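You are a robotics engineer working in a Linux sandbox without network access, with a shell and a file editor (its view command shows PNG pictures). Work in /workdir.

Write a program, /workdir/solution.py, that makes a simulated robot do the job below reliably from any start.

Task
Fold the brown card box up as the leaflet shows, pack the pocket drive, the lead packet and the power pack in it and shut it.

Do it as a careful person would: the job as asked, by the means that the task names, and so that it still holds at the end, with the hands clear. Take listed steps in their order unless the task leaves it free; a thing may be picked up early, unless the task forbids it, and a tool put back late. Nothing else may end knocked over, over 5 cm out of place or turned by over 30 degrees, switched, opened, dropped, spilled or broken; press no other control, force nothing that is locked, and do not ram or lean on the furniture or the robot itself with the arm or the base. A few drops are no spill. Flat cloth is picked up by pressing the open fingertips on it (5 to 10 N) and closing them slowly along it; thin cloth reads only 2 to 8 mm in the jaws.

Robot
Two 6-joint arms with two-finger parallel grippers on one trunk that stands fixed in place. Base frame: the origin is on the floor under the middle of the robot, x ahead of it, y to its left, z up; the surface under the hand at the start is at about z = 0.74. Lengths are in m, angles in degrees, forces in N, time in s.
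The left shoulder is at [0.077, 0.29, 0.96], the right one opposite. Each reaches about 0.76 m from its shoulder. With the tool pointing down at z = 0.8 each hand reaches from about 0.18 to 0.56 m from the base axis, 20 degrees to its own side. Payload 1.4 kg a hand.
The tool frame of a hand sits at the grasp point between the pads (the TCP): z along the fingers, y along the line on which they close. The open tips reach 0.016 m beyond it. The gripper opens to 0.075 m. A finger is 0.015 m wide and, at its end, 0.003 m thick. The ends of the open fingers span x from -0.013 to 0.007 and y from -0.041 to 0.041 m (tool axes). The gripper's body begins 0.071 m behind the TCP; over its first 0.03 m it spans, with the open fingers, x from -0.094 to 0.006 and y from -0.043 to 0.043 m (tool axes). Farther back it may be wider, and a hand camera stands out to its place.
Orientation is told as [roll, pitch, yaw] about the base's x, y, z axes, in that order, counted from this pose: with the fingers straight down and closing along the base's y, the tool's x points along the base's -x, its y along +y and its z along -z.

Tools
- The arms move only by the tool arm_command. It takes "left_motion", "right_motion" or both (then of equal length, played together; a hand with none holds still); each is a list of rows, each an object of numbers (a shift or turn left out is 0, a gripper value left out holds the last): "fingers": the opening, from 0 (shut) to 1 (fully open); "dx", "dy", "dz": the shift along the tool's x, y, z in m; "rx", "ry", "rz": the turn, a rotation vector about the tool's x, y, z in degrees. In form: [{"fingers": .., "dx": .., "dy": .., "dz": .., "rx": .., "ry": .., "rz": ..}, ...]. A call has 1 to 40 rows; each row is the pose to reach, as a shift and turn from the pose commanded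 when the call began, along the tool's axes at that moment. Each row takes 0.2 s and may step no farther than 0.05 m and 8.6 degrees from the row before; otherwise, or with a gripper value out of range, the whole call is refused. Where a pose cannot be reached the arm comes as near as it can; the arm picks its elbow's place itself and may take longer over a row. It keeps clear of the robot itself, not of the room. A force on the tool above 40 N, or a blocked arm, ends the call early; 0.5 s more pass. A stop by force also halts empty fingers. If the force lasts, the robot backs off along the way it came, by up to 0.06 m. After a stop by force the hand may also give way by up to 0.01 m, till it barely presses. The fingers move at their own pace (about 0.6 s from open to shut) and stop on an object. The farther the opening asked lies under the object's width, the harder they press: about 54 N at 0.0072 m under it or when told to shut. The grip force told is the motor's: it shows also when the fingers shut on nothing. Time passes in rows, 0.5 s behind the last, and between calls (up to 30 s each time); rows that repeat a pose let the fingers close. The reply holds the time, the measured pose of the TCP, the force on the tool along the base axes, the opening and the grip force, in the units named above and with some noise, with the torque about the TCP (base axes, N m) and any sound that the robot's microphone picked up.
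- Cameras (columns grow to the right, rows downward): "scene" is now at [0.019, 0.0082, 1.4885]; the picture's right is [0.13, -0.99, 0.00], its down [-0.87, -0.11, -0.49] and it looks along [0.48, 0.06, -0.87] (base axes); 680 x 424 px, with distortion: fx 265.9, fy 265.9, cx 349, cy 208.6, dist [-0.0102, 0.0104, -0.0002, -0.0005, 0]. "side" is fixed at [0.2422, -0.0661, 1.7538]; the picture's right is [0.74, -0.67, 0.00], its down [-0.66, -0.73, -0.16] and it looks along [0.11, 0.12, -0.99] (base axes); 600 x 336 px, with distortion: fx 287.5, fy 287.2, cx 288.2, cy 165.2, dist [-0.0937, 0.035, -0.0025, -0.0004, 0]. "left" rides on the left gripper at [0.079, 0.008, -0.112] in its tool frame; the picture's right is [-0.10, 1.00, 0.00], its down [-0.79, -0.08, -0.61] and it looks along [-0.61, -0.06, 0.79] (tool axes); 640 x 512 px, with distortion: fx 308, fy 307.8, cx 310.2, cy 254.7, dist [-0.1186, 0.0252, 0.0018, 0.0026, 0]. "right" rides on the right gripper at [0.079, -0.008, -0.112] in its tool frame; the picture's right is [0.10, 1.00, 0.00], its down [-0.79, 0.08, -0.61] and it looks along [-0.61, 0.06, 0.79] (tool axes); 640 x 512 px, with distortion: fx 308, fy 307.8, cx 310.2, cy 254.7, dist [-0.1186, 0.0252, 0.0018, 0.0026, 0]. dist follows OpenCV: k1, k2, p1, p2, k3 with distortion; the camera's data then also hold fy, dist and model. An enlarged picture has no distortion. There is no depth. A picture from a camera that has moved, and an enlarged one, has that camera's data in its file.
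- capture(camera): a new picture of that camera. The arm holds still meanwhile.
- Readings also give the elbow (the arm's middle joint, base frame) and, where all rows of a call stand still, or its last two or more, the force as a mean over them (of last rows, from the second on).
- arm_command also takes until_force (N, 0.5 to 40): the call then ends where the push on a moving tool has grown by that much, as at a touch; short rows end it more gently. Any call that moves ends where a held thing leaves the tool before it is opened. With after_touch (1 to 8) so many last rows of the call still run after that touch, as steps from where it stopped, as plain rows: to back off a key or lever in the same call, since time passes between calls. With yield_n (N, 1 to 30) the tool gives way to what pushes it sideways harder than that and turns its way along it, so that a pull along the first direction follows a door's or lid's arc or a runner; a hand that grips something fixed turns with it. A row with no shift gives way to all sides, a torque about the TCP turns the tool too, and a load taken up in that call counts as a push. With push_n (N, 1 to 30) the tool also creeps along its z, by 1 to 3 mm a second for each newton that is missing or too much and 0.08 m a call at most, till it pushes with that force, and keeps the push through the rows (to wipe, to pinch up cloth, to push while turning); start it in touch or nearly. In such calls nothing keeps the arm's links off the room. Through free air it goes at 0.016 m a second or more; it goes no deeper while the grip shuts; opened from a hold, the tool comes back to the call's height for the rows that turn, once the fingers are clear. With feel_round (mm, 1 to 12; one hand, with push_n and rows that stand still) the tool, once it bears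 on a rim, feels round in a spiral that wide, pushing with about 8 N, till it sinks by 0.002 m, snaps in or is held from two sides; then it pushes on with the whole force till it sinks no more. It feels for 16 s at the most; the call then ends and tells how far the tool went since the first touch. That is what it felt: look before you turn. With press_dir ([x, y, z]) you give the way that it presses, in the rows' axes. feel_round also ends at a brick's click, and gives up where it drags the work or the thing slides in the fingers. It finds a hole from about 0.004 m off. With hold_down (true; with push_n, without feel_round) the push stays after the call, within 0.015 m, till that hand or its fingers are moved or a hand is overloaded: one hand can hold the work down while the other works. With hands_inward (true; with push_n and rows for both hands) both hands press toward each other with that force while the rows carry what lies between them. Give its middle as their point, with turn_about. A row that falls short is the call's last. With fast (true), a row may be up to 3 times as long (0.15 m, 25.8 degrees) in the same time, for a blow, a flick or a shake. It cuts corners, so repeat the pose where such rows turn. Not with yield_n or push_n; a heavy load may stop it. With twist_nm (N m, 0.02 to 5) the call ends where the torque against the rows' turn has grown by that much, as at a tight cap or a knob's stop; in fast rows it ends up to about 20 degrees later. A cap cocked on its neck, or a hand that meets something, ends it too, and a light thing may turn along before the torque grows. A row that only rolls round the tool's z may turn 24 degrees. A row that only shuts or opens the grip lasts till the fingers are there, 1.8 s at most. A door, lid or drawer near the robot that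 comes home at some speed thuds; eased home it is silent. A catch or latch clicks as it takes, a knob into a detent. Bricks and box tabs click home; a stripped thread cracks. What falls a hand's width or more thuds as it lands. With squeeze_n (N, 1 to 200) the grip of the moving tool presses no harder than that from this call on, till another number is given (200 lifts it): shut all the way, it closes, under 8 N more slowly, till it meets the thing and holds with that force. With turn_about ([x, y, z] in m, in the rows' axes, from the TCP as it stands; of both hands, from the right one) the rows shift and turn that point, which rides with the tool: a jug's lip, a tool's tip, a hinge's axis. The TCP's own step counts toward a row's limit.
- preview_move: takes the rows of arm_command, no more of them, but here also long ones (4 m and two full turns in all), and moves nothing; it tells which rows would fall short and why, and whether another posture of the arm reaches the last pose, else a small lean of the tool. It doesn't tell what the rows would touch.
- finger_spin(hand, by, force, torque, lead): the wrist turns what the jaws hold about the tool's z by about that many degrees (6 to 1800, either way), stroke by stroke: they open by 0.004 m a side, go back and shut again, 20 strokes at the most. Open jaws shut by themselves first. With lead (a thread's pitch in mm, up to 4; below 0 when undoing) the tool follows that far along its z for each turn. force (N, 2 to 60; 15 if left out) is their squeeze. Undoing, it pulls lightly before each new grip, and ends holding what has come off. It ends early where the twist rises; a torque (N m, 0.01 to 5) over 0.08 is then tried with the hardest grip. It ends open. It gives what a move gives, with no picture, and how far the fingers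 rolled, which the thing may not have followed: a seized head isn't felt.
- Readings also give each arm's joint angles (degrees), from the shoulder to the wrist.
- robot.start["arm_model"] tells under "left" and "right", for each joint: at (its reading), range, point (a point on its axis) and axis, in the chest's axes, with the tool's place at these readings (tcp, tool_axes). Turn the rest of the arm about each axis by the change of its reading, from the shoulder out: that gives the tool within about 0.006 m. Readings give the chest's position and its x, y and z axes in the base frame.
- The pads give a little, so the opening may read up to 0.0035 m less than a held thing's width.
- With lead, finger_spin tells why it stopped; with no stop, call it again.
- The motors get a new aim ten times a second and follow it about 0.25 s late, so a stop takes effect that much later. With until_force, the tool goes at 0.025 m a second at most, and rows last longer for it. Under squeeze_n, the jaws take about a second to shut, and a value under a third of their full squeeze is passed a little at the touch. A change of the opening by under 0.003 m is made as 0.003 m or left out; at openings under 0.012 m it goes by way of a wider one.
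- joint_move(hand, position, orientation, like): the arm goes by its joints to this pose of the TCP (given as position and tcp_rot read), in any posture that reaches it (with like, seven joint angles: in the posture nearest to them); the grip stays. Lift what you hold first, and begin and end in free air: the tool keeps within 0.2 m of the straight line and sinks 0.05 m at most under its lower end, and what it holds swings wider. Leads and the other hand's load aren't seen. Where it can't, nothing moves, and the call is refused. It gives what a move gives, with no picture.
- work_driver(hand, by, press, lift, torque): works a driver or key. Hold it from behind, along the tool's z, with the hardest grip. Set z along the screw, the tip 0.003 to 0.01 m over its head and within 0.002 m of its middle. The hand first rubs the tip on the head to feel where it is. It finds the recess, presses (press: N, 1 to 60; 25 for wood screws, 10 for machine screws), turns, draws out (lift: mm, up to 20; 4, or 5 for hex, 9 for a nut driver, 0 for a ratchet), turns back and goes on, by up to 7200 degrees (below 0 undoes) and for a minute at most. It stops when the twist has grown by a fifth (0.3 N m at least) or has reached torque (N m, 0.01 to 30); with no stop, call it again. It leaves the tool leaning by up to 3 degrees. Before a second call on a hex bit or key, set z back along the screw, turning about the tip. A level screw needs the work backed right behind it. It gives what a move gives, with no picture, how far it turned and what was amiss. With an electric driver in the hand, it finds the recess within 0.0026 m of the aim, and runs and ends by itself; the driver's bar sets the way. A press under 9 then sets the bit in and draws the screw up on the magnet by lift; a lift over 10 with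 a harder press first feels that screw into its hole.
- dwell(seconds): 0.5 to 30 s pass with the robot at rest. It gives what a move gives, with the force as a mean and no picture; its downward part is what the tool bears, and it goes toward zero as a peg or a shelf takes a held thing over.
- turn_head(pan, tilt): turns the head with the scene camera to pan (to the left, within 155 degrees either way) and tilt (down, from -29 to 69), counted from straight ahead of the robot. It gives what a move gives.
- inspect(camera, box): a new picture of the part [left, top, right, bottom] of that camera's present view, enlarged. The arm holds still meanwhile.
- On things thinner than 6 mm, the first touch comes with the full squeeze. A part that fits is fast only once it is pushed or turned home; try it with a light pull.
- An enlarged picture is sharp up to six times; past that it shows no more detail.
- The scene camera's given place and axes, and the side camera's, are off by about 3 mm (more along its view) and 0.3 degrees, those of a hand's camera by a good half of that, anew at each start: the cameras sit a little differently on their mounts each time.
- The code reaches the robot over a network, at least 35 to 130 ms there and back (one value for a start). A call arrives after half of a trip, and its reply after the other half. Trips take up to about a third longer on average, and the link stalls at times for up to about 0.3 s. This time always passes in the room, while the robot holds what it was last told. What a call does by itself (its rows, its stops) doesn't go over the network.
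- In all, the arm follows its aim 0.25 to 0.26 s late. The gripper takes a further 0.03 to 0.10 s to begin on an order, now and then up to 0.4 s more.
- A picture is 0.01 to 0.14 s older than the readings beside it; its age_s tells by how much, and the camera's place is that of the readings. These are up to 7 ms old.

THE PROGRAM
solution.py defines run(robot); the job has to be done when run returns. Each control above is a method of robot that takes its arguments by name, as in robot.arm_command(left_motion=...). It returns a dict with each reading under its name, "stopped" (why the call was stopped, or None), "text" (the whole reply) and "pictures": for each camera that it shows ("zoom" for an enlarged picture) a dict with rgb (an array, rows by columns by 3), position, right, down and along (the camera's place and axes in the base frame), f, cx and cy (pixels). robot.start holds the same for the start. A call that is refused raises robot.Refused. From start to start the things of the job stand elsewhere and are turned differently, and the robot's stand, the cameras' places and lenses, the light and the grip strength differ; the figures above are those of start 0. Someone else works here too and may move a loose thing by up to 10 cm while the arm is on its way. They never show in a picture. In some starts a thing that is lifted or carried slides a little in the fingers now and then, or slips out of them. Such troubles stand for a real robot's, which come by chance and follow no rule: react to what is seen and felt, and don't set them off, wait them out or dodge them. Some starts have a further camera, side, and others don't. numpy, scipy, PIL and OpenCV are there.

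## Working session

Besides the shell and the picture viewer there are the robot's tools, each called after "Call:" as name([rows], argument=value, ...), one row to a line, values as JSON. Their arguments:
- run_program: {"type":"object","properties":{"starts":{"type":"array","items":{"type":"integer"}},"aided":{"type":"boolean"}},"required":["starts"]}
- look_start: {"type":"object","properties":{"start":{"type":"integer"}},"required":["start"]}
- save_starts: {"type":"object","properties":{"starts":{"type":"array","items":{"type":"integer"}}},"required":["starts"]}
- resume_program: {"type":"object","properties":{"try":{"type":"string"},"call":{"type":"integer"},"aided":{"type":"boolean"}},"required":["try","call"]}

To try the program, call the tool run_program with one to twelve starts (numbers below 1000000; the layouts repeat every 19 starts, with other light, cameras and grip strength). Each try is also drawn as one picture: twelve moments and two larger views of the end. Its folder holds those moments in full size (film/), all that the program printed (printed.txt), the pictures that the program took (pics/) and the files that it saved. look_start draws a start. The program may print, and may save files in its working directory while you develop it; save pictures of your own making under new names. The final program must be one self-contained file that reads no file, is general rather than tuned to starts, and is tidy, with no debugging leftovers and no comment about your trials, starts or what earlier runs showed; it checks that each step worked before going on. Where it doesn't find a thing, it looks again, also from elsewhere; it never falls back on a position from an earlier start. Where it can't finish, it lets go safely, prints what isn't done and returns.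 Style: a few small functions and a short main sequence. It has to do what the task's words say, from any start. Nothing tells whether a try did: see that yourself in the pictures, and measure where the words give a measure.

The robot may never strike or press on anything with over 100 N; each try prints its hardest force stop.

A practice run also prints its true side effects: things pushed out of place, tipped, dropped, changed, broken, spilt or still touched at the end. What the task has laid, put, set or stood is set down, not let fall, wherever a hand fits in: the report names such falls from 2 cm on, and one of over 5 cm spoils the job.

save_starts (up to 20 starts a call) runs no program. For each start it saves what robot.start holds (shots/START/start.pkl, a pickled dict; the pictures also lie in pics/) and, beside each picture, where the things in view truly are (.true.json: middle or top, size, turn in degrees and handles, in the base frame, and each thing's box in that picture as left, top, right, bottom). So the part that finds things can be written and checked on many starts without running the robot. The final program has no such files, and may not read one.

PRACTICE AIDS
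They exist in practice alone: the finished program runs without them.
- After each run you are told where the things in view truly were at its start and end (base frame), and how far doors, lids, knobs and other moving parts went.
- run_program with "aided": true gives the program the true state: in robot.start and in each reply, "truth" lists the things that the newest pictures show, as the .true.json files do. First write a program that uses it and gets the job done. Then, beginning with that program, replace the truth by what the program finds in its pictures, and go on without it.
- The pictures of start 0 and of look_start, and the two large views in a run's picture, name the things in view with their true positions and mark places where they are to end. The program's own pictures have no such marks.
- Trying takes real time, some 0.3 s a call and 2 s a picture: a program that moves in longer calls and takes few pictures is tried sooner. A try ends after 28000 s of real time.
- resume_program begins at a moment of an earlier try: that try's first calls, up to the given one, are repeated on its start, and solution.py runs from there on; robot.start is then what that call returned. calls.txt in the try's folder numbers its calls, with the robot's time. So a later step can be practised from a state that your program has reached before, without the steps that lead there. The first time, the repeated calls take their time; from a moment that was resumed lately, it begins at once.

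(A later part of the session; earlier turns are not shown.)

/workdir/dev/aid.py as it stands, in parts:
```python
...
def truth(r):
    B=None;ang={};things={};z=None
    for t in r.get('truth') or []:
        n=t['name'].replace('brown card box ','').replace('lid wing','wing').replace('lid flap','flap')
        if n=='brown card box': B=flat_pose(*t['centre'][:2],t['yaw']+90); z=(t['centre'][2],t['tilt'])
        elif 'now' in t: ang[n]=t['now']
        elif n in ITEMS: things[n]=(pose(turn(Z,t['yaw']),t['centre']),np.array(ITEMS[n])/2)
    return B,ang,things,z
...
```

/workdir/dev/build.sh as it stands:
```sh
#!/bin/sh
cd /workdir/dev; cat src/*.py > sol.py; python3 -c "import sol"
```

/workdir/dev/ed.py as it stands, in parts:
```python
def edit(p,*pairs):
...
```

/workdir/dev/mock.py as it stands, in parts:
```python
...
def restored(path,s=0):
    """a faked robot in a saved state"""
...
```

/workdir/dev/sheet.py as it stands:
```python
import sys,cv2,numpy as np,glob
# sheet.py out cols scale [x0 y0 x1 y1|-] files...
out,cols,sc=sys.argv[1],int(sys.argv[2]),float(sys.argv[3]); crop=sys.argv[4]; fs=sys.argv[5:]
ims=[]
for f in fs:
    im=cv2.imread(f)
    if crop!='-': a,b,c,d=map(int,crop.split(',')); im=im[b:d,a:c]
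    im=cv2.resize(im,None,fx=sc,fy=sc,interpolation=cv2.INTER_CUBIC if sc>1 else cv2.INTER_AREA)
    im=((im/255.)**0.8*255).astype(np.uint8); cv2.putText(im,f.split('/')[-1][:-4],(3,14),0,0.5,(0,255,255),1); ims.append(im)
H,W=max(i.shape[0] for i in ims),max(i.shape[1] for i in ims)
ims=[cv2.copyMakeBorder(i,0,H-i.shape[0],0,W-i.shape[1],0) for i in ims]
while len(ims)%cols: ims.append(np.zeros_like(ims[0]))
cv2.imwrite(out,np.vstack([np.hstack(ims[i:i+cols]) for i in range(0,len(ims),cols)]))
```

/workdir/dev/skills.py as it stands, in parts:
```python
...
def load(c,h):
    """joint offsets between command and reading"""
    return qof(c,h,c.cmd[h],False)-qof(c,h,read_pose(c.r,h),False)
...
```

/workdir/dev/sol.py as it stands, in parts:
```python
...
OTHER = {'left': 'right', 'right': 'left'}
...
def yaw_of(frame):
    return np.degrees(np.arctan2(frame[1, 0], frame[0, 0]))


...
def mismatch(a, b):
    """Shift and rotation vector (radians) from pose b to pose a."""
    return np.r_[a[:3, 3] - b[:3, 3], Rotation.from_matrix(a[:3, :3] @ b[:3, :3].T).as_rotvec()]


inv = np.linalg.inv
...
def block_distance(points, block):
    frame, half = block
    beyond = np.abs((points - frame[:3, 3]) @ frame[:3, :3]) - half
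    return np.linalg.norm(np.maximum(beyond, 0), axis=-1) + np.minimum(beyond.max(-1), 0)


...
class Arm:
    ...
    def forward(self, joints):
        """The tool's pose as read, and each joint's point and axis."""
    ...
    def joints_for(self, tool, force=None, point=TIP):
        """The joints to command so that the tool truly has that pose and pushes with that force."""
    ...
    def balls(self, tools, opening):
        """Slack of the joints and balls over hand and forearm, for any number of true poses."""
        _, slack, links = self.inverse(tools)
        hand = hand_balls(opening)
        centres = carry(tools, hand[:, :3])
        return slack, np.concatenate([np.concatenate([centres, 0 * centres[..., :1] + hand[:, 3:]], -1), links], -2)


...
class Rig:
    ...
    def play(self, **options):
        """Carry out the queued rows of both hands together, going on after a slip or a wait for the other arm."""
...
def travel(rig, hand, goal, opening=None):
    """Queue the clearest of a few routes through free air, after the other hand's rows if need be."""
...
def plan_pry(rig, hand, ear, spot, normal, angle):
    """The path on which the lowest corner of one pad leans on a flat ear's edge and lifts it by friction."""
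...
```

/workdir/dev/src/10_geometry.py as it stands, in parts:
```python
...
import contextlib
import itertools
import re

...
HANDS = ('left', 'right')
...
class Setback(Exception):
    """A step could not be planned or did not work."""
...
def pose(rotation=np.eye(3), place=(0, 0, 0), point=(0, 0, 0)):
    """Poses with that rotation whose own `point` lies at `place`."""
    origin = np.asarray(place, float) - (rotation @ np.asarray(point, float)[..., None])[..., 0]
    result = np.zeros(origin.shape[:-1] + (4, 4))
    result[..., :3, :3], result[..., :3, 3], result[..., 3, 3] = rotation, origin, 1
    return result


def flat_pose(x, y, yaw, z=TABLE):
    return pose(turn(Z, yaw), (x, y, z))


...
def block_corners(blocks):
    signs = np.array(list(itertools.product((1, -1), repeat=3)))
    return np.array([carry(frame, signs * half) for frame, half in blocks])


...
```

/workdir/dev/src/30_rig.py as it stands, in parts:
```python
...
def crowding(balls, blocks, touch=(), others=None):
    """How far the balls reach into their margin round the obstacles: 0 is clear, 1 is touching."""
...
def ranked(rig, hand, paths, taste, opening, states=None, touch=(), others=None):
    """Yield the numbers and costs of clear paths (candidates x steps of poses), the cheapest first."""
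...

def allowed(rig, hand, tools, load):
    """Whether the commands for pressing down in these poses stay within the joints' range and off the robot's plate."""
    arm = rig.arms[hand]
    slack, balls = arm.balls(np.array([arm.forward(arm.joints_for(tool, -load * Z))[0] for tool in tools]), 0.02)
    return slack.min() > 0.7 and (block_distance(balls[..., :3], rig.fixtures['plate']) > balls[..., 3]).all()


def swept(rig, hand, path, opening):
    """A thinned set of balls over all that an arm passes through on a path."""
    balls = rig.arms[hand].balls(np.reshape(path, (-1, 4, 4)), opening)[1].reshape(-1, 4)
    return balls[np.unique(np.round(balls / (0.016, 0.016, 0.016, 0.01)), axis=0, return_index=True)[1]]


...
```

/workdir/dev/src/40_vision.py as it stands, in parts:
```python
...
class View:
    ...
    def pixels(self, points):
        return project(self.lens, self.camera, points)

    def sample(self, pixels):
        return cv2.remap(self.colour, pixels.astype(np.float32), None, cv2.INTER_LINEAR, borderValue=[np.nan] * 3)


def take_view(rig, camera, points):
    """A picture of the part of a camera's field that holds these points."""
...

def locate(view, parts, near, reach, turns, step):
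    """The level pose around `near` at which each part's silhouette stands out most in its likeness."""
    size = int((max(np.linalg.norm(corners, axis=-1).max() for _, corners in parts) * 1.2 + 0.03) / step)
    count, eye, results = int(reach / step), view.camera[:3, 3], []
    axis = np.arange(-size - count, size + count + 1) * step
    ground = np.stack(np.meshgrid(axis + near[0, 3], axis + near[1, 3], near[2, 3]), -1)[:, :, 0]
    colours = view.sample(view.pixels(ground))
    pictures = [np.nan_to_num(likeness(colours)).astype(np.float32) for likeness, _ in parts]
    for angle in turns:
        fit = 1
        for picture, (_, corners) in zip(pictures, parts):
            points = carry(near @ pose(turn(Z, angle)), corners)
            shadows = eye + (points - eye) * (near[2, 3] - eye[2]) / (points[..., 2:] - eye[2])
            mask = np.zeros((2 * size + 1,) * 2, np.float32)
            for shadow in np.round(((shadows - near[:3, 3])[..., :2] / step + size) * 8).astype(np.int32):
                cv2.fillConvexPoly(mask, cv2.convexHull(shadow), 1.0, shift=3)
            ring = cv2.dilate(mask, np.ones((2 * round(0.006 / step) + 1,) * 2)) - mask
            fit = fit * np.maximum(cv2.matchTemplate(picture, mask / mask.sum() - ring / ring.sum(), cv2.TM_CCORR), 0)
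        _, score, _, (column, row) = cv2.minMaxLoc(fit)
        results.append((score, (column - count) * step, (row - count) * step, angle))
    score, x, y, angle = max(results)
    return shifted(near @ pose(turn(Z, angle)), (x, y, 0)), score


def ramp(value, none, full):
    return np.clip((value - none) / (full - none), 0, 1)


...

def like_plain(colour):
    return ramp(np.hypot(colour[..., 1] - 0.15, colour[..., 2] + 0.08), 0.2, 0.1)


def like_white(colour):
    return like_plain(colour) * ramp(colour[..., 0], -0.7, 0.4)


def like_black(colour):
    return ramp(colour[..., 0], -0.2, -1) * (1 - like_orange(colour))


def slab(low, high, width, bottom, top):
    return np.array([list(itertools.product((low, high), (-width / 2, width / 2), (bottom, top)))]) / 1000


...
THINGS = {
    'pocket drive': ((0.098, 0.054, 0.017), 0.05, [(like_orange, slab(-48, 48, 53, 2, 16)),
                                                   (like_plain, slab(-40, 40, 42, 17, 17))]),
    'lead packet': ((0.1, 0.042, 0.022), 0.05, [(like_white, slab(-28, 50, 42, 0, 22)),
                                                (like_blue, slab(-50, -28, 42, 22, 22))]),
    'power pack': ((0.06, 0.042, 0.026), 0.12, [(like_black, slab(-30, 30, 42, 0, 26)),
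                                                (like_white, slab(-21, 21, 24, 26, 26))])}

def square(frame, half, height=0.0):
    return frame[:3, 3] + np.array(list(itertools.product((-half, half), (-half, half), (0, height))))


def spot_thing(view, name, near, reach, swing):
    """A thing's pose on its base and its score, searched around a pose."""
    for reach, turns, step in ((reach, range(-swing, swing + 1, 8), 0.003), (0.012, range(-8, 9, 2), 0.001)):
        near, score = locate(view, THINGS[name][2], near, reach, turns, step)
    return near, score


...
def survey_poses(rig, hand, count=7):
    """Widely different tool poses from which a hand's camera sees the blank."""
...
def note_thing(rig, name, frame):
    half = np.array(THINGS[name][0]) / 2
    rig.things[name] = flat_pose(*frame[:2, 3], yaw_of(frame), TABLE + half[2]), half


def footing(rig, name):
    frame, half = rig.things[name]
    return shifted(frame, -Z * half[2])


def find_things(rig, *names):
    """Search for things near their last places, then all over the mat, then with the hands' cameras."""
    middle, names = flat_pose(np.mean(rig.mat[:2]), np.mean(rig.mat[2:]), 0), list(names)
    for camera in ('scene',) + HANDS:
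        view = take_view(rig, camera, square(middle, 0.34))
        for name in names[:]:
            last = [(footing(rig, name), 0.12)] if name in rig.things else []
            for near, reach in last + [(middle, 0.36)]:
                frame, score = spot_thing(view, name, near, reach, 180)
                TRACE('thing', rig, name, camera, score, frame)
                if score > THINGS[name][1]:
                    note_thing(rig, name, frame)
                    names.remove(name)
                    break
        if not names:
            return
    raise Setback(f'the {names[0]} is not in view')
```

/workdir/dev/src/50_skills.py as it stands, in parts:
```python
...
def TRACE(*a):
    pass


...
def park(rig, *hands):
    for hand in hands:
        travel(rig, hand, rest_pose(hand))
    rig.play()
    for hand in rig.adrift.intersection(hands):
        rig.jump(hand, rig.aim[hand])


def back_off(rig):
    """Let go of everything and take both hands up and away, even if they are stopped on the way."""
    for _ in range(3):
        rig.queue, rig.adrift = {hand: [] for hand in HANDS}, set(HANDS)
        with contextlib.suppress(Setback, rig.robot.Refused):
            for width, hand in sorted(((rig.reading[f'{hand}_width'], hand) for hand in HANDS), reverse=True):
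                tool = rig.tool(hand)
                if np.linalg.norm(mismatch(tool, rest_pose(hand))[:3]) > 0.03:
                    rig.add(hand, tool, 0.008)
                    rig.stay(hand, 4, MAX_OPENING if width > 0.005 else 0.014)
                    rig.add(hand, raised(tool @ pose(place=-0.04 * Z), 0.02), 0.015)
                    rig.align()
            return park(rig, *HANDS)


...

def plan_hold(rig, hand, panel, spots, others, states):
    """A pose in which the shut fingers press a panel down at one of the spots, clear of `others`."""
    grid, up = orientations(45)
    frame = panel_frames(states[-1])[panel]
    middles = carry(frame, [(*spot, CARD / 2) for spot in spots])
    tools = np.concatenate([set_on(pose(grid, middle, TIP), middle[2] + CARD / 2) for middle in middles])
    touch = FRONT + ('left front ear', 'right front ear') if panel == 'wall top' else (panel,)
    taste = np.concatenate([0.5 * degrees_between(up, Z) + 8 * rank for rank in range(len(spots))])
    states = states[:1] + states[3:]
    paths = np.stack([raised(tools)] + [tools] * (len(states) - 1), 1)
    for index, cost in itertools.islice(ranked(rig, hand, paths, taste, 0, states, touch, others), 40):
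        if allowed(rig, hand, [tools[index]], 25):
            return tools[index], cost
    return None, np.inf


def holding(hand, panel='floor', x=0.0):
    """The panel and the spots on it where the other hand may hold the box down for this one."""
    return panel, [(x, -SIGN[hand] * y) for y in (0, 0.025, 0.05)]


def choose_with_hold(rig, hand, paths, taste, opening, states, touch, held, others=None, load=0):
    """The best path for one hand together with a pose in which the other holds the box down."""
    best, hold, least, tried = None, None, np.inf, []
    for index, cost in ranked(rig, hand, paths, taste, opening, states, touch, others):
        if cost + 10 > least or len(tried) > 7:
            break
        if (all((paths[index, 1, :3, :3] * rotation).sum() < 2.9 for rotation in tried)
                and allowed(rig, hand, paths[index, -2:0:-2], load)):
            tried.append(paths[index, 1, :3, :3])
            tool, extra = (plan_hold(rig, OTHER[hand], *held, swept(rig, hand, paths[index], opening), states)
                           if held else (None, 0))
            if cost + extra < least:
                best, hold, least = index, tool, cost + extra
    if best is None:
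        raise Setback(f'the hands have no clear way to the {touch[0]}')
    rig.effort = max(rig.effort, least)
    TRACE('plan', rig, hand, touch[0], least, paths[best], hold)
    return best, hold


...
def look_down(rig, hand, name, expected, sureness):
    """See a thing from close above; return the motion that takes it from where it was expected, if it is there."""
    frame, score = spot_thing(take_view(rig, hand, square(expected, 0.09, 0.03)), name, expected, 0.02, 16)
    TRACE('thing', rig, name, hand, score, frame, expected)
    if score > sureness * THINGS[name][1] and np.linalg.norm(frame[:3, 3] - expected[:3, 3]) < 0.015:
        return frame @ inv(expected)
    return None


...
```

```bash
cd /workdir; cat > /tmp/ppev3.py <<'EOF'
import sys; sys.path.insert(0,'/workdir/dev')
from aid import *
R={**pickle.load(open('/tmp/ppev0.pkl','rb')),**pickle.load(open('/tmp/ppev1.pkl','rb'))}
S=pickle.load(open('/tmp/ppset.pkl','rb'))
print('low',[(i,n[0],round(r['b'][0],2),round(r['old'][0],2)) for i,(n,r) in sorted(R.items()) if r['b'][0]<0.3 and n!='right'])
print('box',[(i,R[i][0][0],round(R[i][1]['b'][0],2),round(R[i][1]['old'][0],2)) for i in [138,139,140,141,163,164,165,166,167,168,187,188,189,190,219,220,221,222,259,260,261,262,279,280,281,282,283]])
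print('false',[(i,n[0],round(r['b'][1],2),(r['b'][4][:2,3]*1e3).astype(int).tolist()) for i,(n,r) in sorted(R.items()) if r['b'][1]>0.09])
D=np.array([np.r_[(inv(r['old'][3])@r['b'][3])[:2,3]*1e3,yaw_of(inv(r['old'][3])@r['b'][3])] for n,r in R.values() if r['b'][0]>0.3 and r['old'][0]>0.12]); print(len(D),D.mean(0),D.std(0),np.abs(D).max(0))
EOF
python /tmp/ppev3.py
```

```text
low [(1, 'l', 0.02, 0.18), (2, 'l', 0.03, 0.17), (33, 'l', 0.26, 0.17), (34, 'l', 0.19, 0.11), (53, 'l', 0.28, 0.1), (56, 'l', 0.08, 0.28), (78, 'l', 0.25, 0.13), (86, 'l', 0.26, 0.14), (91, 'l', 0.02, 0.16), (102, 's', 0.2, 0.18), (117, 'l', 0.24, 0.19), (123, 'l', 0.29, 0.15), (125, 'l', 0.3, 0.16), (139, 'l', 0.02, 0.02), (153, 'l', 0.27, 0.1), (164, 'l', 0.02, 0.0), (167, 'l', 0.0, 0.0), (188, 'l', 0.03, 0.03), (192, 'l', 0.09, 0.22), (217, 'l', 0.28, 0.13), (218, 'l', 0.29, 0.14), (220, 'l', 0.03, 0.02), (258, 'l', 0.28, 0.15), (260, 'l', 0.02, 0.01)]
box [(138, 's', 0.43, 0.14), (139, 'l', 0.02, 0.02), (140, 'r', 0.42, 0.23), (141, 's', 0.4, 0.13), (163, 's', 0.41, 0.11), (164, 'l', 0.02, 0.0), (165, 'r', 0.43, 0.16), (166, 's', 0.38, 0.1), (167, 'l', 0.0, 0.0), (168, 'r', 0.44, 0.16), (187, 's', 0.45, 0.16), (188, 'l', 0.03, 0.03), (189, 'r', 0.31, 0.23), (190, 's', 0.43, 0.16), (219, 's', 0.42, 0.18), (220, 'l', 0.03, 0.02), (221, 'r', 0.38, 0.24), (222, 's', 0.35, 0.19), (259, 's', 0.49, 0.16), (260, 'l', 0.02, 0.01), (261, 'r', 0.44, 0.25), (262, 's', 0.4, 0.15), (279, 'l', 0.31, 0.14), (280, 'r', 0.16, 0.14), (281, 's', 0.34, 0.06), (282, 'r', 0.01, 0.15), (283, 'l', 0.32, 0.06)]
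false [(135, 'r', 0.1, [455, -37]), (184, 'r', 0.1, [446, -44]), (205, 's', 0.15, [390, -225]), (216, 'r', 0.09, [452, -42]), (245, 'r', 0.1, [759, 271]), (247, 'l', 0.11, [768, 300]), (253, 's', 0.15, [746, 286])]
176 [-0.   0.1  0. ] [0.9 1.  2.1] [ 3.2  3.6 12. ]
```

```bash
cd /workdir; cat > /tmp/e1.py <<'EOF'
import sys
sys.path.insert(0,'dev'); from ed import edit
edit('40_vision.py',
('''    def sample(self, pixels):''','''    def without(self, blocks):
        """The same view, blank where these blocks show."""
        view = copy.copy(self)
        view.colour = self.colour.copy()
        for corners in block_corners(blocks):
            cv2.fillConvexPoly(view.colour, cv2.convexHull(self.pixels(corners).astype(np.int32)), [np.nan] * 3)
        return view

    def sample(self, pixels):'''),
('''def locate(view, parts,''','''def with_relief(colours, step):
    """Add to a map's colours how much fine print is brighter than its ground, and that darker than all round it."""
    fine, wide = (np.ones((2 * round(radius / step) + 1,) * 2, np.uint8) for radius in (0.006, 0.035))
    ground = cv2.morphologyEx(np.nan_to_num(colours[..., 0], nan=1), cv2.MORPH_OPEN, fine)
    return np.dstack([colours, colours[..., 0] - ground, cv2.morphologyEx(ground, cv2.MORPH_BLACKHAT, wide)])


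def locate(view, parts,'''),
("    colours = view.sample(view.pixels(ground))\n    pictures","    colours = with_relief(view.sample(view.pixels(ground)), step)\n    pictures"),
("mask / mask.sum() - ring / ring.sum(), cv2.TM_CCORR), 0)","contrast, cv2.TM_CCORR), 0)"),
("            fit = fit * np.maximum(cv2.matchTemplate","            contrast = mask / max(mask.sum(), 1) - ring / max(ring.sum(), 1)\n            fit = fit * np.maximum(cv2.matchTemplate"),
(("def like_plain","def like_white"),'''def like_plain(colour, tint=0.1):
    return ramp(np.hypot(colour[..., 1] - 0.15, colour[..., 2] + 0.08), 2 * tint, tint)


'''),
(("def like_black","def slab"),'''def like_print(colour):
    return like_plain(colour, 0.15) * ramp(colour[..., 3], 0.15, 0.7)


def like_black(colour):
    return like_plain(colour, 0.22) * ramp(colour[..., 4], 0.25, 0.7)


'''),
("0.026), 0.12, [(like_black","0.026), 0.18, [(like_black"),
("(like_white, slab(-21, 21, 24, 26, 26))","(like_print, slab(-21, 21, 24, 26, 26))"),
('''def spot_thing(view, name, near, reach, swing):
    """A thing's pose on its base and its score, searched around a pose."""
''','''def spot_thing(rig, view, name, near, reach, swing):
    """A thing's pose on its base and its score, searched around a pose."""
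    if name == 'power pack':
        view = view.without([rig.things['pocket drive']] if 'pocket drive' in rig.things else [])
'''),
(("def find_things",None),'''def views_from_all_round(rig, points):
    """Yield views of these points: from the three cameras as they stand, then from the hands held over the mat."""
    for camera in ('scene',) + HANDS:
        yield take_view(rig, camera, points)
    for hand in HANDS:
        views = []
        for tool in survey_poses(rig, hand, 3):
            travel(rig, hand, tool)
            rig.play()
            views.append(take_view(rig, hand, points))
        park(rig, hand)
        yield from views


def find_things(rig, *names):
    """Search for things near their last places and then all over the mat, in one view after another."""
    middle, names = flat_pose(np.mean(rig.mat[:2]), np.mean(rig.mat[2:]), 0), list(names)
    for view in views_from_all_round(rig, square(middle, 0.34)):
        for name in names[:]:
            last = [(footing(rig, name), 0.12)] if name in rig.things else []
            for near, reach in last + [(middle, 0.36)]:
                frame, score = spot_thing(rig, view, name, near, reach, 180)
                TRACE('thing', rig, name, view.camera[2, 3] > 1.3, score, frame)
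                if score > THINGS[name][1]:
                    note_thing(rig, name, frame)
                    names.remove(name)
                    break
        if not names:
            return
    raise Setback(f'the {names[0]} is not in view')
'''))
edit('50_skills.py',("spot_thing(take_view(rig, hand, square(expected, 0.09, 0.03)), name,","spot_thing(rig, take_view(rig, hand, square(expected, 0.09, 0.03)), name,"))
edit('10_geometry.py',("import itertools\n","import copy\nimport itertools\n"))
EOF
python /tmp/e1.py; sh dev/build.sh; cat dev/src/10_geometry.py dev/src/20_arm.py; cat dev/mock.py
```

```text
"""Fold the flat card box, pack three things in it and shut it.

Lengths are in m and angles in degrees unless noted; a pose is a 4 x 4 matrix. The box frame
has its origin under the middle of the box's floor: x toward the lid, y to the left, z up.
"""
import contextlib
import copy
import itertools
import re

import cv2
import numpy as np
from scipy.spatial import ConvexHull
from scipy.spatial.transform import Rotation

TABLE = 0.74
CARD = 0.0026
HANDS = ('left', 'right')
SIGN = {'left': 1, 'right': -1}
OTHER = {'left': 'right', 'right': 'left'}
X, Y, Z = np.eye(3)
DOWN = np.diag([-1.0, 1.0, -1.0])
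TIP = np.array([0.001, 0.0, 0.016])
MAX_OPENING = 0.075


class Setback(Exception):
    """A step could not be planned or did not work."""


# ---------------------------------------------------------------- geometry

def unit(v):
    return np.asarray(v, float) / np.linalg.norm(v, axis=-1, keepdims=True)


def turn(axis, degrees):
    """Rotation matrices about an axis."""
    return Rotation.from_rotvec(np.multiply.outer(degrees, unit(axis)), degrees=True).as_matrix()


def pose(rotation=np.eye(3), place=(0, 0, 0), point=(0, 0, 0)):
    """Poses with that rotation whose own `point` lies at `place`."""
    origin = np.asarray(place, float) - (rotation @ np.asarray(point, float)[..., None])[..., 0]
    result = np.zeros(origin.shape[:-1] + (4, 4))
    result[..., :3, :3], result[..., :3, 3], result[..., 3, 3] = rotation, origin, 1
    return result


def flat_pose(x, y, yaw, z=TABLE):
    return pose(turn(Z, yaw), (x, y, z))


def yaw_of(frame):
    return np.degrees(np.arctan2(frame[1, 0], frame[0, 0]))


def carry(frame, points):
    """Points of a frame, seen from outside it."""
    points = np.asarray(points, float)
    if points.ndim == 1:
        return frame[..., :3, :3] @ points + frame[..., :3, 3]
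    return points @ np.swapaxes(frame[..., :3, :3], -1, -2) + frame[..., None, :3, 3]


def shifted(frame, shift):
    return pose(place=shift) @ frame


def twist(six):
    """The pose given by a shift and a rotation vector in radians."""
    return pose(cv2.Rodrigues(np.array(six[3:], float))[0], six[:3])


def mismatch(a, b):
    """Shift and rotation vector (radians) from pose b to pose a."""
    return np.r_[a[:3, 3] - b[:3, 3], Rotation.from_matrix(a[:3, :3] @ b[:3, :3].T).as_rotvec()]


inv = np.linalg.inv


# ---------------------------------------------------------------- the card blank

def blank_panels():
    """Each panel's parent, a point and the axis of its crease, and its outline when flat."""
    def mirrored(outline):
        return [(x, -y) for x, y in outline[::-1]]

    def whole(half):
        return half + mirrored(half)

    panels = {
        'floor': (None, (0, 0), X, whole([(-74, 96.7), (74, 96.7)])),
        'front wall': ('floor', (-74, 0), Y, whole([(-117, 98.2), (-74, 98.2)])),
        'wall top': ('front wall', (-116.5, 0), Y, whole([(-124, 93.6), (-117, 93.8)])),
        'inner wall': ('wall top', (-123.8, 0), Y, whole(
            [(-164.5, 36), (-167.5, 38), (-167.5, 69), (-164.5, 71), (-164.5, 91), (-124, 93.6)])),
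        'back wall': ('floor', (74, 0), -Y, whole([(74, 96.6), (117.2, 96.6)])),
        'lid': ('back wall', (116.5, 0), -Y, whole([(117.2, 93), (254.6, 93)])),
        'flap': ('lid', (253.7, 0), -Y, whole([(254, 86.4), (289.4, 75.6)]))}
    outlines = {
        'side': [(-70.6, 96.7), (-71.4, 99.8), (-71.4, 139.4), (71.4, 139.4), (71.4, 99.8), (70.6, 96.7)],
        'front ear': [(-70.6, 99.8), (-126.2, 99.8), (-126.2, 127.8), (-106, 137.8), (-70.6, 137.8)],
        'back ear': [(70.6, 99.8), (70.6, 137.8), (101.6, 137.8), (121.4, 127.5), (121.4, 99.8)],
        'wing': [(123.5, 92), (125.5, 100), (131.5, 108), (143, 116.5), (161.5, 126.6), (234.7, 126.6),
                 (247.5, 92)]}
    for hand, s in SIGN.items():
        for part, parent, point, axis in (('side', 'floor', (0, 96.7 * s), X * s),
                                          ('front ear', f'{hand} side', (-70.6, 0), Y),
                                          ('back ear', f'{hand} side', (70.6, 0), -Y),
                                          ('wing', 'lid', (0, 92 * s), X * s)):
            outline = outlines[part] if s > 0 else mirrored(outlines[part])
            panels[f'{hand} {part}'] = parent, point, axis, outline
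    return {name: (parent, np.r_[np.array(point) / 1000, CARD / 2], axis, np.array(outline) / 1000)
            for name, (parent, point, axis, outline) in panels.items()}


PANELS = blank_panels()
CREASES = list(PANELS)[1:]
FRONT = 'front wall', 'wall top', 'inner wall'
TRAY = {'front wall': 89.5, 'wall top': 87, 'inner wall': 92,
        **{f'{hand} {part}': 90 for hand in HANDS for part in ('side', 'front ear')}}


def flat_box(place):
    """The state of a box holds its floor's pose and each crease's angle."""
    return {'floor': place, **dict.fromkeys(CREASES, 0.0)}


def latched(box):
    return box['front wall'] > 80 and box['wall top'] + box['inner wall'] > 165


def loose_creases(box):
    """The creases that can have moved: those worked on, or next to one, and not held by the latched wall."""
    return [name for name in CREASES if not (latched(box) and name in TRAY)
            and any(box[crease] for crease in (name, PANELS[name][0]) if crease != 'floor')]


def hinge(crease, angle):
    _, point, axis, _ = PANELS[crease]
    return pose(cv2.Rodrigues(axis * np.radians(angle))[0], point, point)


def panel_frames(box):
    """For each panel, the pose that takes its flat outline to where it is."""
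    frames = {'floor': box['floor']}
    for name in CREASES:
        frames[name] = frames[PANELS[name][0]] @ hinge(name, box[name])
    return frames


def panel_block(name, frame):
    """The block around a panel: its pose and half size."""
    low, high = PANELS[name][3].min(0), PANELS[name][3].max(0)
    return frame @ pose(place=np.r_[(low + high) / 2, CARD / 2]), np.r_[(high - low) / 2, CARD / 2]


def panel_blocks(box):
    return {name: panel_block(name, frame) for name, frame in panel_frames(box).items()}


def between(low, high):
    """The block between two corners."""
    return pose(place=np.add(low, high) / 2), np.subtract(high, low) / 2


def block_corners(blocks):
    signs = np.array(list(itertools.product((1, -1), repeat=3)))
    return np.array([carry(frame, signs * half) for frame, half in blocks])


def card_corners(box):
    return block_corners(panel_blocks(box).values())


def block_distance(points, block):
    frame, half = block
    beyond = np.abs((points - frame[:3, 3]) @ frame[:3, :3]) - half
    return np.linalg.norm(np.maximum(beyond, 0), axis=-1) + np.minimum(beyond.max(-1), 0)


# ---------------------------------------------------------------- the arms

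JOINTS = [0, 1, 3, 4, 5, 6]
STIFFNESS = np.array([280.0, 420.0, 330.0, 14.0, 13.0, 10.0])  # N m per radian


def hand_balls(opening):
    """Balls (x, y, z, radius) that cover the hand, in the tool frame; the fingers come first."""
    finger = []
    for z, back, thick in ((13, -6, 3), (7, -12, 4), (0, -18, 6), (-7, -24, 8), (-15, -31, 11),
                           (-25, -44, 16), (-37, -64, 23), (-50, -94, 25)):
        radius = max(thick / 2, 2.5)
        for x in np.linspace(back + radius, 6 - radius, int((6 - back) / (2 * radius)) + 1):
            finger += [(x, s * (opening * 500 + thick / 2), z, radius) for s in (1, -1)]
    rail = [(x, y, -68, 15) for x in (-81, -56, -31, -7) for y in (-32, -11, 11, 32)]
    motor = [(-44, 0, z, 31) for z in (-105, -135, -165)] + [(-80, 0, -92, 18)]
    camera = [(x, 0, -120, 11) for x in (0, 20, 40, 60)] + [(85, 0, -118, 21)]
    return np.array(finger + rail + motor + camera) / 1000


FINGER_BALLS = len(hand_balls(0)) - 25


class Arm:
    """One arm's kinematics (radians), with a fitted model of how the tool lies off its readings."""
    # Expected sizes of the joint offsets, the camera's mount error, the stand's error and the sag.
    SPREAD = np.r_[0.02, 0.02, 0.02, 0.06, 0.02, 0.03, [0.0015] * 3, [0.003] * 3, [0.012] * 3, [0.012] * 3,
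                   0.003, 0.003, 0.008, 0.015]

    def __init__(self, model, chest, mount):
        self.mount = mount
        self.given = np.radians(model['at'])[JOINTS]
        self.limits = np.radians(model['range'])[JOINTS]
        self.points = np.array(model['point'])[JOINTS] + chest
        self.axes = unit(np.array(model['axis'])[JOINTS])
        self.tool = pose(Rotation.from_matrix(np.array(model['tool_axes']).T).as_matrix(), model['tcp'] + chest)
        self.errors = np.zeros(len(self.SPREAD))
        self.straight, self.pivots, axes = self.forward(np.zeros(6))
        self.mirror = np.sign(axes[0][2])

    def forward(self, joints):
        """The tool's pose as read, and each joint's point and axis."""
        rotation, shift, points, axes = np.eye(3), np.zeros(3), np.empty((6, 3)), np.empty((6, 3))
        for i in range(6):
            points[i], axes[i] = rotation @ self.points[i] + shift, rotation @ self.axes[i]
            rotation = rotation @ cv2.Rodrigues(self.axes[i] * (joints[i] - self.given[i]))[0]
            shift = points[i] - rotation @ self.points[i]
        return pose(rotation, shift) @ self.tool, points, axes

    def true_pose(self, joints, errors=None):
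        errors = self.errors if errors is None else errors
        tool, points, axes = self.forward(joints)
        middles = np.array([(points[1] + points[2]) / 2, (points[2] + points[3]) / 2, points[4],
                            carry(tool, (-0.044, 0, -0.09))])
        weights = np.array([14.0, 10.0, 9.0, 9.0])
        bent = joints + errors[:6]
        for j in range(1, 5):
            lever = weights[j - 1:] @ (middles[j - 1:] - points[j])
            bent[j] += errors[17 + j] * (lever[0] * axes[j][1] - lever[1] * axes[j][0])
        stand = pose(place=points[0]) @ twist(errors[12:18]) @ pose(place=-points[0])
        return stand @ self.forward(bent)[0]

    def camera(self, joints, errors=None):
        errors = self.errors if errors is None else errors
        return self.true_pose(joints, errors) @ self.mount @ twist(errors[6:12])

    def calibrate(self, samples):
        """Fit the errors to pairs of joint readings and camera poses; return each pair's misfit."""
        weight, ahead = np.array([1, 1, 1, 0.2, 0.2, 0.2]) / 0.0006, pose(place=0.2 * Z)

        def residual(errors):
            return np.r_[np.ravel([mismatch(self.camera(joints, errors) @ ahead, camera @ ahead) * weight
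                                   for joints, camera in samples]), errors / self.SPREAD]

        for _ in range(3):
            now = residual(self.errors)
            slope = np.array([residual(self.errors + step) - now for step in np.eye(len(self.errors)) * 1e-5])
            self.errors = self.errors - np.linalg.lstsq(slope.T / 1e-5, now, rcond=None)[0]
        return np.linalg.norm(residual(self.errors)[:6 * len(samples)].reshape(-1, 6), axis=1) * 0.0006

    def inverse(self, tools):
        """Joints for any number of read poses, their degrees of slack, and balls over the links."""
        base, shoulder, elbow, wrist, pan, roll = self.pivots
        cross = np.array([roll[0], pan[1], pan[2]])
        motion = tools @ inv(self.straight)
        centre = carry(motion, cross)
        swing = np.arctan2(centre[..., 1] - base[1], centre[..., 0] - base[0])
        out = np.stack([np.cos(swing), np.sin(swing), 0 * swing], -1)
        local = np.stack([out, np.cross(Z, out), 0 * out + Z], -2) @ motion[..., :3, :3]
        pitch = np.arctan2(self.mirror * local[..., 0, 1], self.mirror * local[..., 2, 1])
        ahead = np.sin(pitch)[..., None] * out + np.cos(pitch)[..., None] * Z
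        across = np.cos(pitch)[..., None] * out - np.sin(pitch)[..., None] * Z
        at_wrist = centre - ahead * (cross - wrist)[2] - across * (cross - wrist)[0]
        at_shoulder = base + out * (shoulder - base)[0] + Z * (shoulder - base)[2]
        span = at_wrist - at_shoulder
        upper, fore = np.hypot(*(elbow - shoulder)[::2]), np.hypot(*(wrist - elbow)[::2])
        cosine = ((span ** 2).sum(-1) - upper ** 2 - fore ** 2) / (2 * upper * fore)
        bend = np.arccos(np.clip(cosine, -1, 1))
        lift = np.arctan2((span * out).sum(-1), span[..., 2]) - np.arctan2(fore * np.sin(bend),
                                                                         upper + fore * np.cos(bend))
        first = lift - np.arctan2(*(elbow - shoulder)[::2])
        both = lift + bend - np.arctan2(*(wrist - elbow)[::2])
        joints = np.stack([self.mirror * swing, first, both - first, (pitch - both + np.pi) % (2 * np.pi) - np.pi,
                           np.arccos(np.clip(local[..., 1, 1], -1, 1)),
                           np.arctan2(self.mirror * local[..., 1, 0], -self.mirror * local[..., 1, 2])], -1)
        slack = np.minimum(joints - self.limits[:, 0], self.limits[:, 1] - joints).min(-1)
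        at_elbow = at_shoulder + upper * (np.sin(lift)[..., None] * out + np.cos(lift)[..., None] * Z)
        links = [centre - across * 0.04, at_wrist] + [at_wrist + (at_elbow - at_wrist) * s for s in (0.2, 0.45, 0.7, 1)]
        links = np.stack(links, -2)
        return joints, np.degrees(np.minimum(slack, bend / 2 - 0.1)), np.concatenate([links, 0 * links[..., :1] + 0.046], -1)

    def joints_for(self, tool, force=None, point=TIP):
        """The joints to command so that the tool truly has that pose and pushes with that force."""
        guess = tool
        for _ in range(4):
            joints = self.inverse(guess)[0]
            guess = guess @ inv(self.true_pose(joints)) @ tool
        if force is not None:
            joints = joints + self.levers(joints, point) @ force / STIFFNESS
        return np.clip(joints, self.limits[:, 0] + 0.01, self.limits[:, 1] - 0.01)

    def levers(self, joints, point):
        tool, points, axes = self.forward(joints)
        return np.cross(axes, carry(tool, point) - points)

    def balls(self, tools, opening):
        """Slack of the joints and balls over hand and forearm, for any number of true poses."""
        _, slack, links = self.inverse(tools)
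        hand = hand_balls(opening)
        centres = carry(tools, hand[:, :3])
        return slack, np.concatenate([np.concatenate([centres, 0 * centres[..., :1] + hand[:, 3:]], -1), links], -2)


"""offline planning checks"""
import sys; sys.path.insert(0,'/workdir/dev')
from aid import *
import json
def layout(s):
    st=pickle.load(open(f'/workdir/shots/{s}/start.pkl','rb')); t=json.load(open(f'/workdir/shots/{s}/pics/000_scene.true.json')); t=t if isinstance(t,list) else t['things']
    rig=Rig(type('R',(),{'start':st})); place,_,rig.things,_=truth({'truth':t}); rig.box=flat_box(place)
    C=card_corners(rig.box); fence_mat(rig,C[...,0].min(),max(C[...,0].max()+0.01,0.64),place[1,3]-0.255,place[1,3]+0.255)
    return rig
def attempt(f,*a,**k):
    try: return f'{f(*a,**k)[0]:4.0f}'
    except Setback: return '   -'
def blame(rig,hand,path,opening,states,touch=()):
    """worst obstacle at each step of a path"""
    slack,balls=rig.arms[hand].balls(path,opening); out=[]
    margin=np.r_[np.clip(0.002-(hand_balls(0)[:,2]-TIP[2])*0.16,0,0.02),[0.025]*6]
    for k in range(len(path)):
        blocks={**rig.fixtures,**rig.things,**panel_blocks(states[min(k,len(states)-1)])}; w=(-9,)
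        for n,b in blocks.items():
            d=1-(block_distance(balls[k,:,:3],b)-balls[k,:,3])/margin
            if n in touch: d[:FINGER_BALLS]=0
            elif n=='table' or n in PANELS and abs(b[0][2,3]-TABLE)<CARD: d[:FINGER_BALLS]-=0.003/margin[:FINGER_BALLS]
            if d.max()>w[0]: w=(d.max(),SH(str(n)),d.argmax()-FINGER_BALLS)
        out.append(f'{w[0]:.1f}:{w[1]}#{w[2]}' if w[0]>0 else '.')
    return f'slack {slack.min():.0f} '+' '.join(out)
class Fake:
    """a robot that goes exactly where it is told; counts time"""
    class Refused(Exception): pass
    def __init__(s,start):
        s.start=start; s.t=0; s.T={h:pose(Rotation.from_euler('xyz',start[f'{h}_tcp_rot'],degrees=True).as_matrix()@DOWN,start[f'{h}_position']) for h in HANDS}; s.w={h:.075 for h in HANDS}; s.log=[]
    def reply(s):
        r={'text':'','stopped':None,'t':s.t}
        for h in HANDS: r[f'{h}_position']=s.T[h][:3,3]; r[f'{h}_tcp_rot']=Rotation.from_matrix(s.T[h][:3,:3]@DOWN).as_euler('xyz',degrees=True); r[f'{h}_width']=s.w[h]; r[f'{h}_contact_force']=[0,0,0]
        return r
    def dwell(s,seconds): s.t+=seconds+.6; return s.reply()
    def joint_move(s,hand,position,orientation,**k):
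        s.T[hand]=pose(Rotation.from_euler('xyz',orientation,degrees=True).as_matrix()@DOWN,position); s.t+=1; return s.reply()
    def arm_command(s,**k):
        ns=set()
        for h in HANDS:
            rows=k.get(f'{h}_motion')
            if rows is None: continue
            ns.add(len(rows)); P=np.eye(4)
            for r in rows:
                Q=twist([r['dx'],r['dy'],r['dz'],*np.radians([r['rx'],r['ry'],r['rz']])]); m=mismatch(Q,P); P=Q
                assert np.linalg.norm(m[:3])<=.05 and np.degrees(np.linalg.norm(m[3:]))<=8.6 and 0<=r['fingers']<=1,m
            s.T[h]=s.T[h]@P; s.w[h]=rows[-1]['fingers']*.075
        assert len(ns)==1 and 0<min(ns)<=40,ns
        s.t+=.2*min(ns)+.6; return s.reply()
def faked(s):
    rig=layout(s); rig.robot=Fake(rig.robot.start)
    for h in HANDS: rig.jump(h,rig.arms[h].joints_for(rest_pose(h)))
    return rig
def canon(cx,cy,yaw=0,**ang):
    rig=faked(0); rig.box={**flat_box(flat_pose(cx,cy,yaw)),**ang}; fence_mat(rig,cx-0.17,max(cx+0.3,0.64),cy-0.255,cy+0.255)
    for n,(u,v) in {'pocket drive':(-0.02,-0.25),'lead packet':(0.12,-0.25),'power pack':(0.05,0.25)}.items():
        rig.things[n]=flat_pose(cx+u,cy+v,0,TABLE+rig.things[n][1][2]),rig.things[n][1]
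    rig.robot.t=0; sol.TRACE=trace
    return rig
def go(f,rig,*a,**k):
    t=rig.robot.t; t0=time.time()
    try: f(rig,*a,**k); print(f'      sim {rig.robot.t-t:.0f}s cpu {time.time()-t0:.1f}')
    except Setback as e: print('  SETBACK',e)
EARS={f'{h} {e} ear':90 for h in HANDS for e in('front','back')}
def cost(f,rig,*a,**k):
    """planning only"""
    class Done(Exception): pass
    def tr(*x):
        if x[0]=='plan': raise Done(x[4],x)
    sol.TRACE=tr
    try: f(rig,*a,**k); return '  ok'
    except Done as e: return f'{e.args[0]:4.0f}'
    except Setback: return '   -'
def posed(cx,cy,yaw,far=0.65,**ang):
    rig=canon(cx,cy,yaw,**ang); rig.things={}; rig.fixtures['leaflet']=between((max(far,card_corners(rig.box)[...,0].max()+.01),-1,0),(2,1,1.2)); del rig.fixtures['poster']; return rig
def restored(path,s=0):
    """a faked robot in a saved state"""
    rig=faked(s%19); robot=rig.robot; d=pickle.load(open(path,'rb'))
    for k in ('arms','box','mat','things','fixtures','head','packed'): setattr(rig,k,d[k])
    for h in HANDS: rig.jump(h,rig.arms[h].joints_for(rest_pose(h)))
    sol.TRACE=trace; sol.observe=lambda *a:1; robot.t=0
    return rig
```

```bash
cd /workdir; cat > /tmp/g.py <<'EOF'
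import sys; sys.path.insert(0,'/workdir/dev')
from mock import *
for run,n,s in (('068_start42',82,42),):
    rig=restored(f'runs/{run}/state_{n}.pkl',s)
    path,hold,point,o,u=plan_pry(rig,'left',HANDLE,(0.111,0.1328),(0.46,0.89),65)
    arm=rig.arms['right']
    cmd=arm.forward(arm.joints_for(hold,0.5*7.5*o[3]-22*Z))[0]
    print('cmd off',mismatch(cmd,hold)*[1e3,1e3,1e3,57,57,57])
    for tag,T in (('true',hold),('read',arm.forward(arm.joints_for(hold))[0]),('cmd',cmd)):
        b=arm.balls(T,0)[1]; out=[]
        for P in path:
            if tag!='true': P=rig.arms['left'].forward(rig.arms['left'].joints_for(P,-7*o[-1]*(tag=='cmd')))[0]
            a=rig.arms['left'].balls(P,0.04)[1]
            g=np.linalg.norm(a[:,None,:3]-b[None,:,:3],axis=-1)-a[:,None,3]-b[None,:,3]
            i,j=np.unravel_index(g.argmin(),g.shape); out.append(f'{g.min()*1e3:.0f}({i-FINGER_BALLS},{j-FINGER_BALLS})')
        print(tag,*out)
EOF
python /tmp/g.py; sed -n 80,92p runs/064_start22/log.txt | cut -c1-150
```

```text
  plan l lbe 6 up -38,22 cam -89,19 tip 112,117,5 | up 0,0 cam -83,55 tip 0,0,2
cmd off [ 11.1  -0.8 -10.   -2.6  -4.9   0.6]
true 40(12,25) 63(17,25) 62(25,25) 57(25,25) 56(17,25) 55(17,25) 51(8,25) 46(8,25) 41(4,25) 37(4,25) 60(4,25) 50(8,25)
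read 29(12,25) 51(17,25) 50(17,25) 45(25,25) 44(17,25) 43(17,25) 40(8,25) 35(8,25) 30(8,25) 26(8,25) 49(8,25) 40(12,25)
cmd 10(12,25) 38(8,25) 38(17,25) 33(17,25) 32(17,25) 27(8,25) 21(8,25) 16(8,25) 12(8,25) 8(8,25) 30(8,25) 23(-3,25)
177 STEP right front ear fold_ear 0 t=353
  plan r rfe 33 up -17,1 cam -71,69 tip -113,-119,25 | up 2,34 cam -100,6 tip 0,0,3
186 SEEN 0.93 lbe=92 rbe=84 rfe=76 rs=75 at [412.2 -80.3] 3.6
186 STEP left side raise_side 0 t=384
  plan l lbe 44 up 0,61 cam 0,79 tip 71,110,30 | up -35,-15 cam 70,-70 tip 0,0,4
196 SEEN 0.89 lbe=90 ls=49 rbe=85 rfe=76 rs=76 at [412.8 -81.3] 3.2
196 STEP left front ear fold_ear 0 t=415
  plan l lfe 23 up 2,34 cam 80,56 tip -116,125,17 | up 0,0 cam -96,-29 tip 0,0,2
stop row 5 (row 5: the arm would meet the other arm; short by 0.019 m and 0.0 degrees) [[0.3, -0.1, -0.4], [-0.4, -0.9, 15.6]]
stop row 1 (row 1: the arm would meet the other arm; short by 0.006 m and 0.0 degrees) [[0.1, 0.1, -1.1], [-0.1, -1.3, 17.0]]
stop row 2 (row 2: the arm would meet the other arm; short by 0.005 m and 0.0 degrees) [[0.4, 0.4, -1.3], [0.8, -1.1, 17.4]]
stop row 4 (row 4: the arm would meet the other arm; short by 0.004 m and 0.0 degrees) [[0.2, -0.8, 1.3], [-0.1, -0.5, 17.4]]
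Setback: a hand was stopped: row 4 (row 4: the arm would meet the other arm; short by 0.004 m and 0.0 degrees)
```

```bash
cd /workdir; cat > /tmp/e1.py <<'EOF'
import sys
sys.path.insert(0,'dev'); from ed import edit
edit('30_rig.py',
(("def allowed(","def swept("),'''def commanded(rig, hand, tools, load=0):
    """The poses that the robot is told for pressing down in these ones; by them it keeps clear of itself."""
    arm = rig.arms[hand]
    return np.array([arm.forward(arm.joints_for(tool, -load * Z))[0] for tool in tools])


def allowed(rig, hand, aims):
    """Whether commanded poses stay within the joints' range and off the robot's plate."""
    slack, balls = rig.arms[hand].balls(aims, 0.02)
    return slack.min() > 0.7 and (block_distance(balls[..., :3], rig.fixtures['plate']) > balls[..., 3]).all()


'''))
edit('50_skills.py',
('''def plan_hold(rig, hand, panel, spots, others, states):
    """A pose in which the shut fingers press a panel down at one of the spots, clear of `others`."""
''','''def plan_hold(rig, hand, panel, spots, path, opening, states):
    """A pose in which the shut fingers press a panel down at one of the spots, clear of the other hand's path."""
    others, aimed = (swept(rig, OTHER[hand], tools, opening) for tools in (path, commanded(rig, OTHER[hand], path)))
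'''),
(("    for index, cost in itertools.islice(ranked(rig, hand, paths, taste, 0, states, touch, others), 40):","def holding("),
'''    best, least = None, np.inf
    for index, cost in itertools.islice(ranked(rig, hand, paths, taste, 0, states, touch, others), 40):
        if cost > least - 3:
            break
        aims = commanded(rig, hand, [tools[index]], 25)
        cost += 100 * crowding(rig.arms[hand].balls(aims, 0)[1], {}, others=aimed)[0] ** 2
        if cost < least and allowed(rig, hand, aims):
            best, least = tools[index], cost
    return best, least


'''),
("and allowed(rig, hand, paths[index, -2:0:-2], load)):","and allowed(rig, hand, commanded(rig, hand, paths[index, -2:0:-2], load))):"),
('''            tool, extra = (plan_hold(rig, OTHER[hand], *held, swept(rig, hand, paths[index], opening), states)
                           if held else (None, 0))
''','''            tool, extra = plan_hold(rig, OTHER[hand], *held, paths[index], opening, states) if held else (None, 0)
'''),
('''    for _ in range(3):
        rig.queue, rig.adrift''','''    for widest_first in True, False, True, False:
        rig.queue, rig.adrift'''),
("for hand in HANDS), reverse=True):","for hand in HANDS), reverse=widest_first):"))
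EOF
python /tmp/e1.py; sh dev/build.sh; python /tmp/g.py; for s in 40 42 43 45; do tail -4 runs/068_start$s/log.txt | cut -c1-200; python - <<EOF
import sys,glob; sys.path.insert(0,'dev')
from aid import *
import json
fs=sorted(glob.glob('runs/068_start$s/view_*.pkl'))
d=pickle.load(open(fs[-1],'rb')); print(truth(d)[1])
EOF
done; ls runs/068_start40 | grep -v "view_\|state_"
```

```text
  plan l lbe 9 up -38,22 cam -89,19 tip 112,117,5 | up 0,0 cam -83,55 tip 0,0,2
cmd off [ 11.1  -0.8 -10.   -2.6  -4.9   0.6]
true 40(12,25) 63(17,25) 62(25,25) 57(25,25) 56(17,25) 55(17,25) 51(8,25) 46(8,25) 41(4,25) 37(4,25) 60(4,25) 50(8,25)
read 29(12,25) 51(17,25) 50(17,25) 45(25,25) 44(17,25) 43(17,25) 40(8,25) 35(8,25) 30(8,25) 26(8,25) 49(8,25) 40(12,25)
cmd 10(12,25) 38(8,25) 38(17,25) 33(17,25) 32(17,25) 27(8,25) 21(8,25) 16(8,25) 12(8,25) 8(8,25) 30(8,25) 23(-3,25)
  thing power pack scene 0.19 [387.2 -41.5] 50
338 STEP lid shut_lid 0 t=787
  plan l lid 43 up 30,50 cam -17,87 tip 96,0,161 | up -37,-55 cam -45,81 tip -72,-86,48
358 SEEN 0.75 bw=85 flap=87 fw=90 iw=92 lbe=89 lfe=90 ls=90 lw=92 lid=96 rbe=82 rfe=90 rs=90 rw=90 wt=87 at [385.4 -50.8] 48.4 TRUE wt=82 iw=97
{'wall top': 81.8, 'right front ear': 89.5, 'flap': 89.4, 'front wall': 89.4, 'inner wall': 97.2}
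  thing power pack scene 0.19 [385.1 -40.5] 48
391 STEP lid shut_lid 0 t=878
  plan l lid 43 up 30,50 cam -17,87 tip 96,0,161 | up -37,-55 cam -45,81 tip -72,-86,48
411 SEEN 0.90 bw=87 flap=87 fw=90 iw=92 lbe=90 lfe=90 ls=90 lw=92 lid=91 rbe=85 rfe=90 rs=90 rw=95 wt=87 at [383.3 -50.2] 48.0
{'wall top': 86.5, 'right front ear': 89.5, 'flap': 87.9, 'front wall': 89.3, 'inner wall': 92.5}
  thing power pack scene 0.24 [385.9 -39.9] 48
368 STEP lid shut_lid 0 t=830
  plan l lid 40 up 30,50 cam -17,87 tip 96,0,161 | up -37,-55 cam -45,81 tip -72,-86,48
388 SEEN 0.89 bw=86 flap=87 fw=90 iw=92 lbe=90 lfe=90 ls=90 lw=91 lid=93 rbe=84 rfe=90 rs=90 rw=85 wt=87 at [386.  -47.8] 48.0
{'wall top': 84.3, 'right front ear': 89.5, 'flap': 87.4, 'front wall': 89.3, 'inner wall': 94.7, 'left front ear': 89.5}
  thing power pack scene 0.17 [387.  -45.6] 48
352 STEP lid shut_lid 0 t=816
  plan l lid 43 up 30,50 cam -17,87 tip 96,0,161 | up -37,-54 cam -45,81 tip -72,-86,48
372 SEEN 0.89 bw=87 flap=87 fw=90 iw=92 lbe=86 lfe=90 ls=90 lw=94 lid=92 rbe=84 rfe=90 rs=90 rw=86 wt=87 at [385.3 -52.3] 48.4
{'wall top': 84.4, 'right front ear': 89.5, 'flap': 87.6, 'front wall': 89.3, 'inner wall': 94.6, 'left front ear': 89.5}
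calls.txt
film
film.png
log.txt
pics
printed.txt
solution.py
```

```bash
cd /workdir; python dev/sheet.py /tmp/a.png 4 0.75 - $(for s in 40 42 43 45; do ls runs/068_start$s/pics/*zoom.png | tail -2; done) 2>&1 | tail -1
```

```text
(no output)
```

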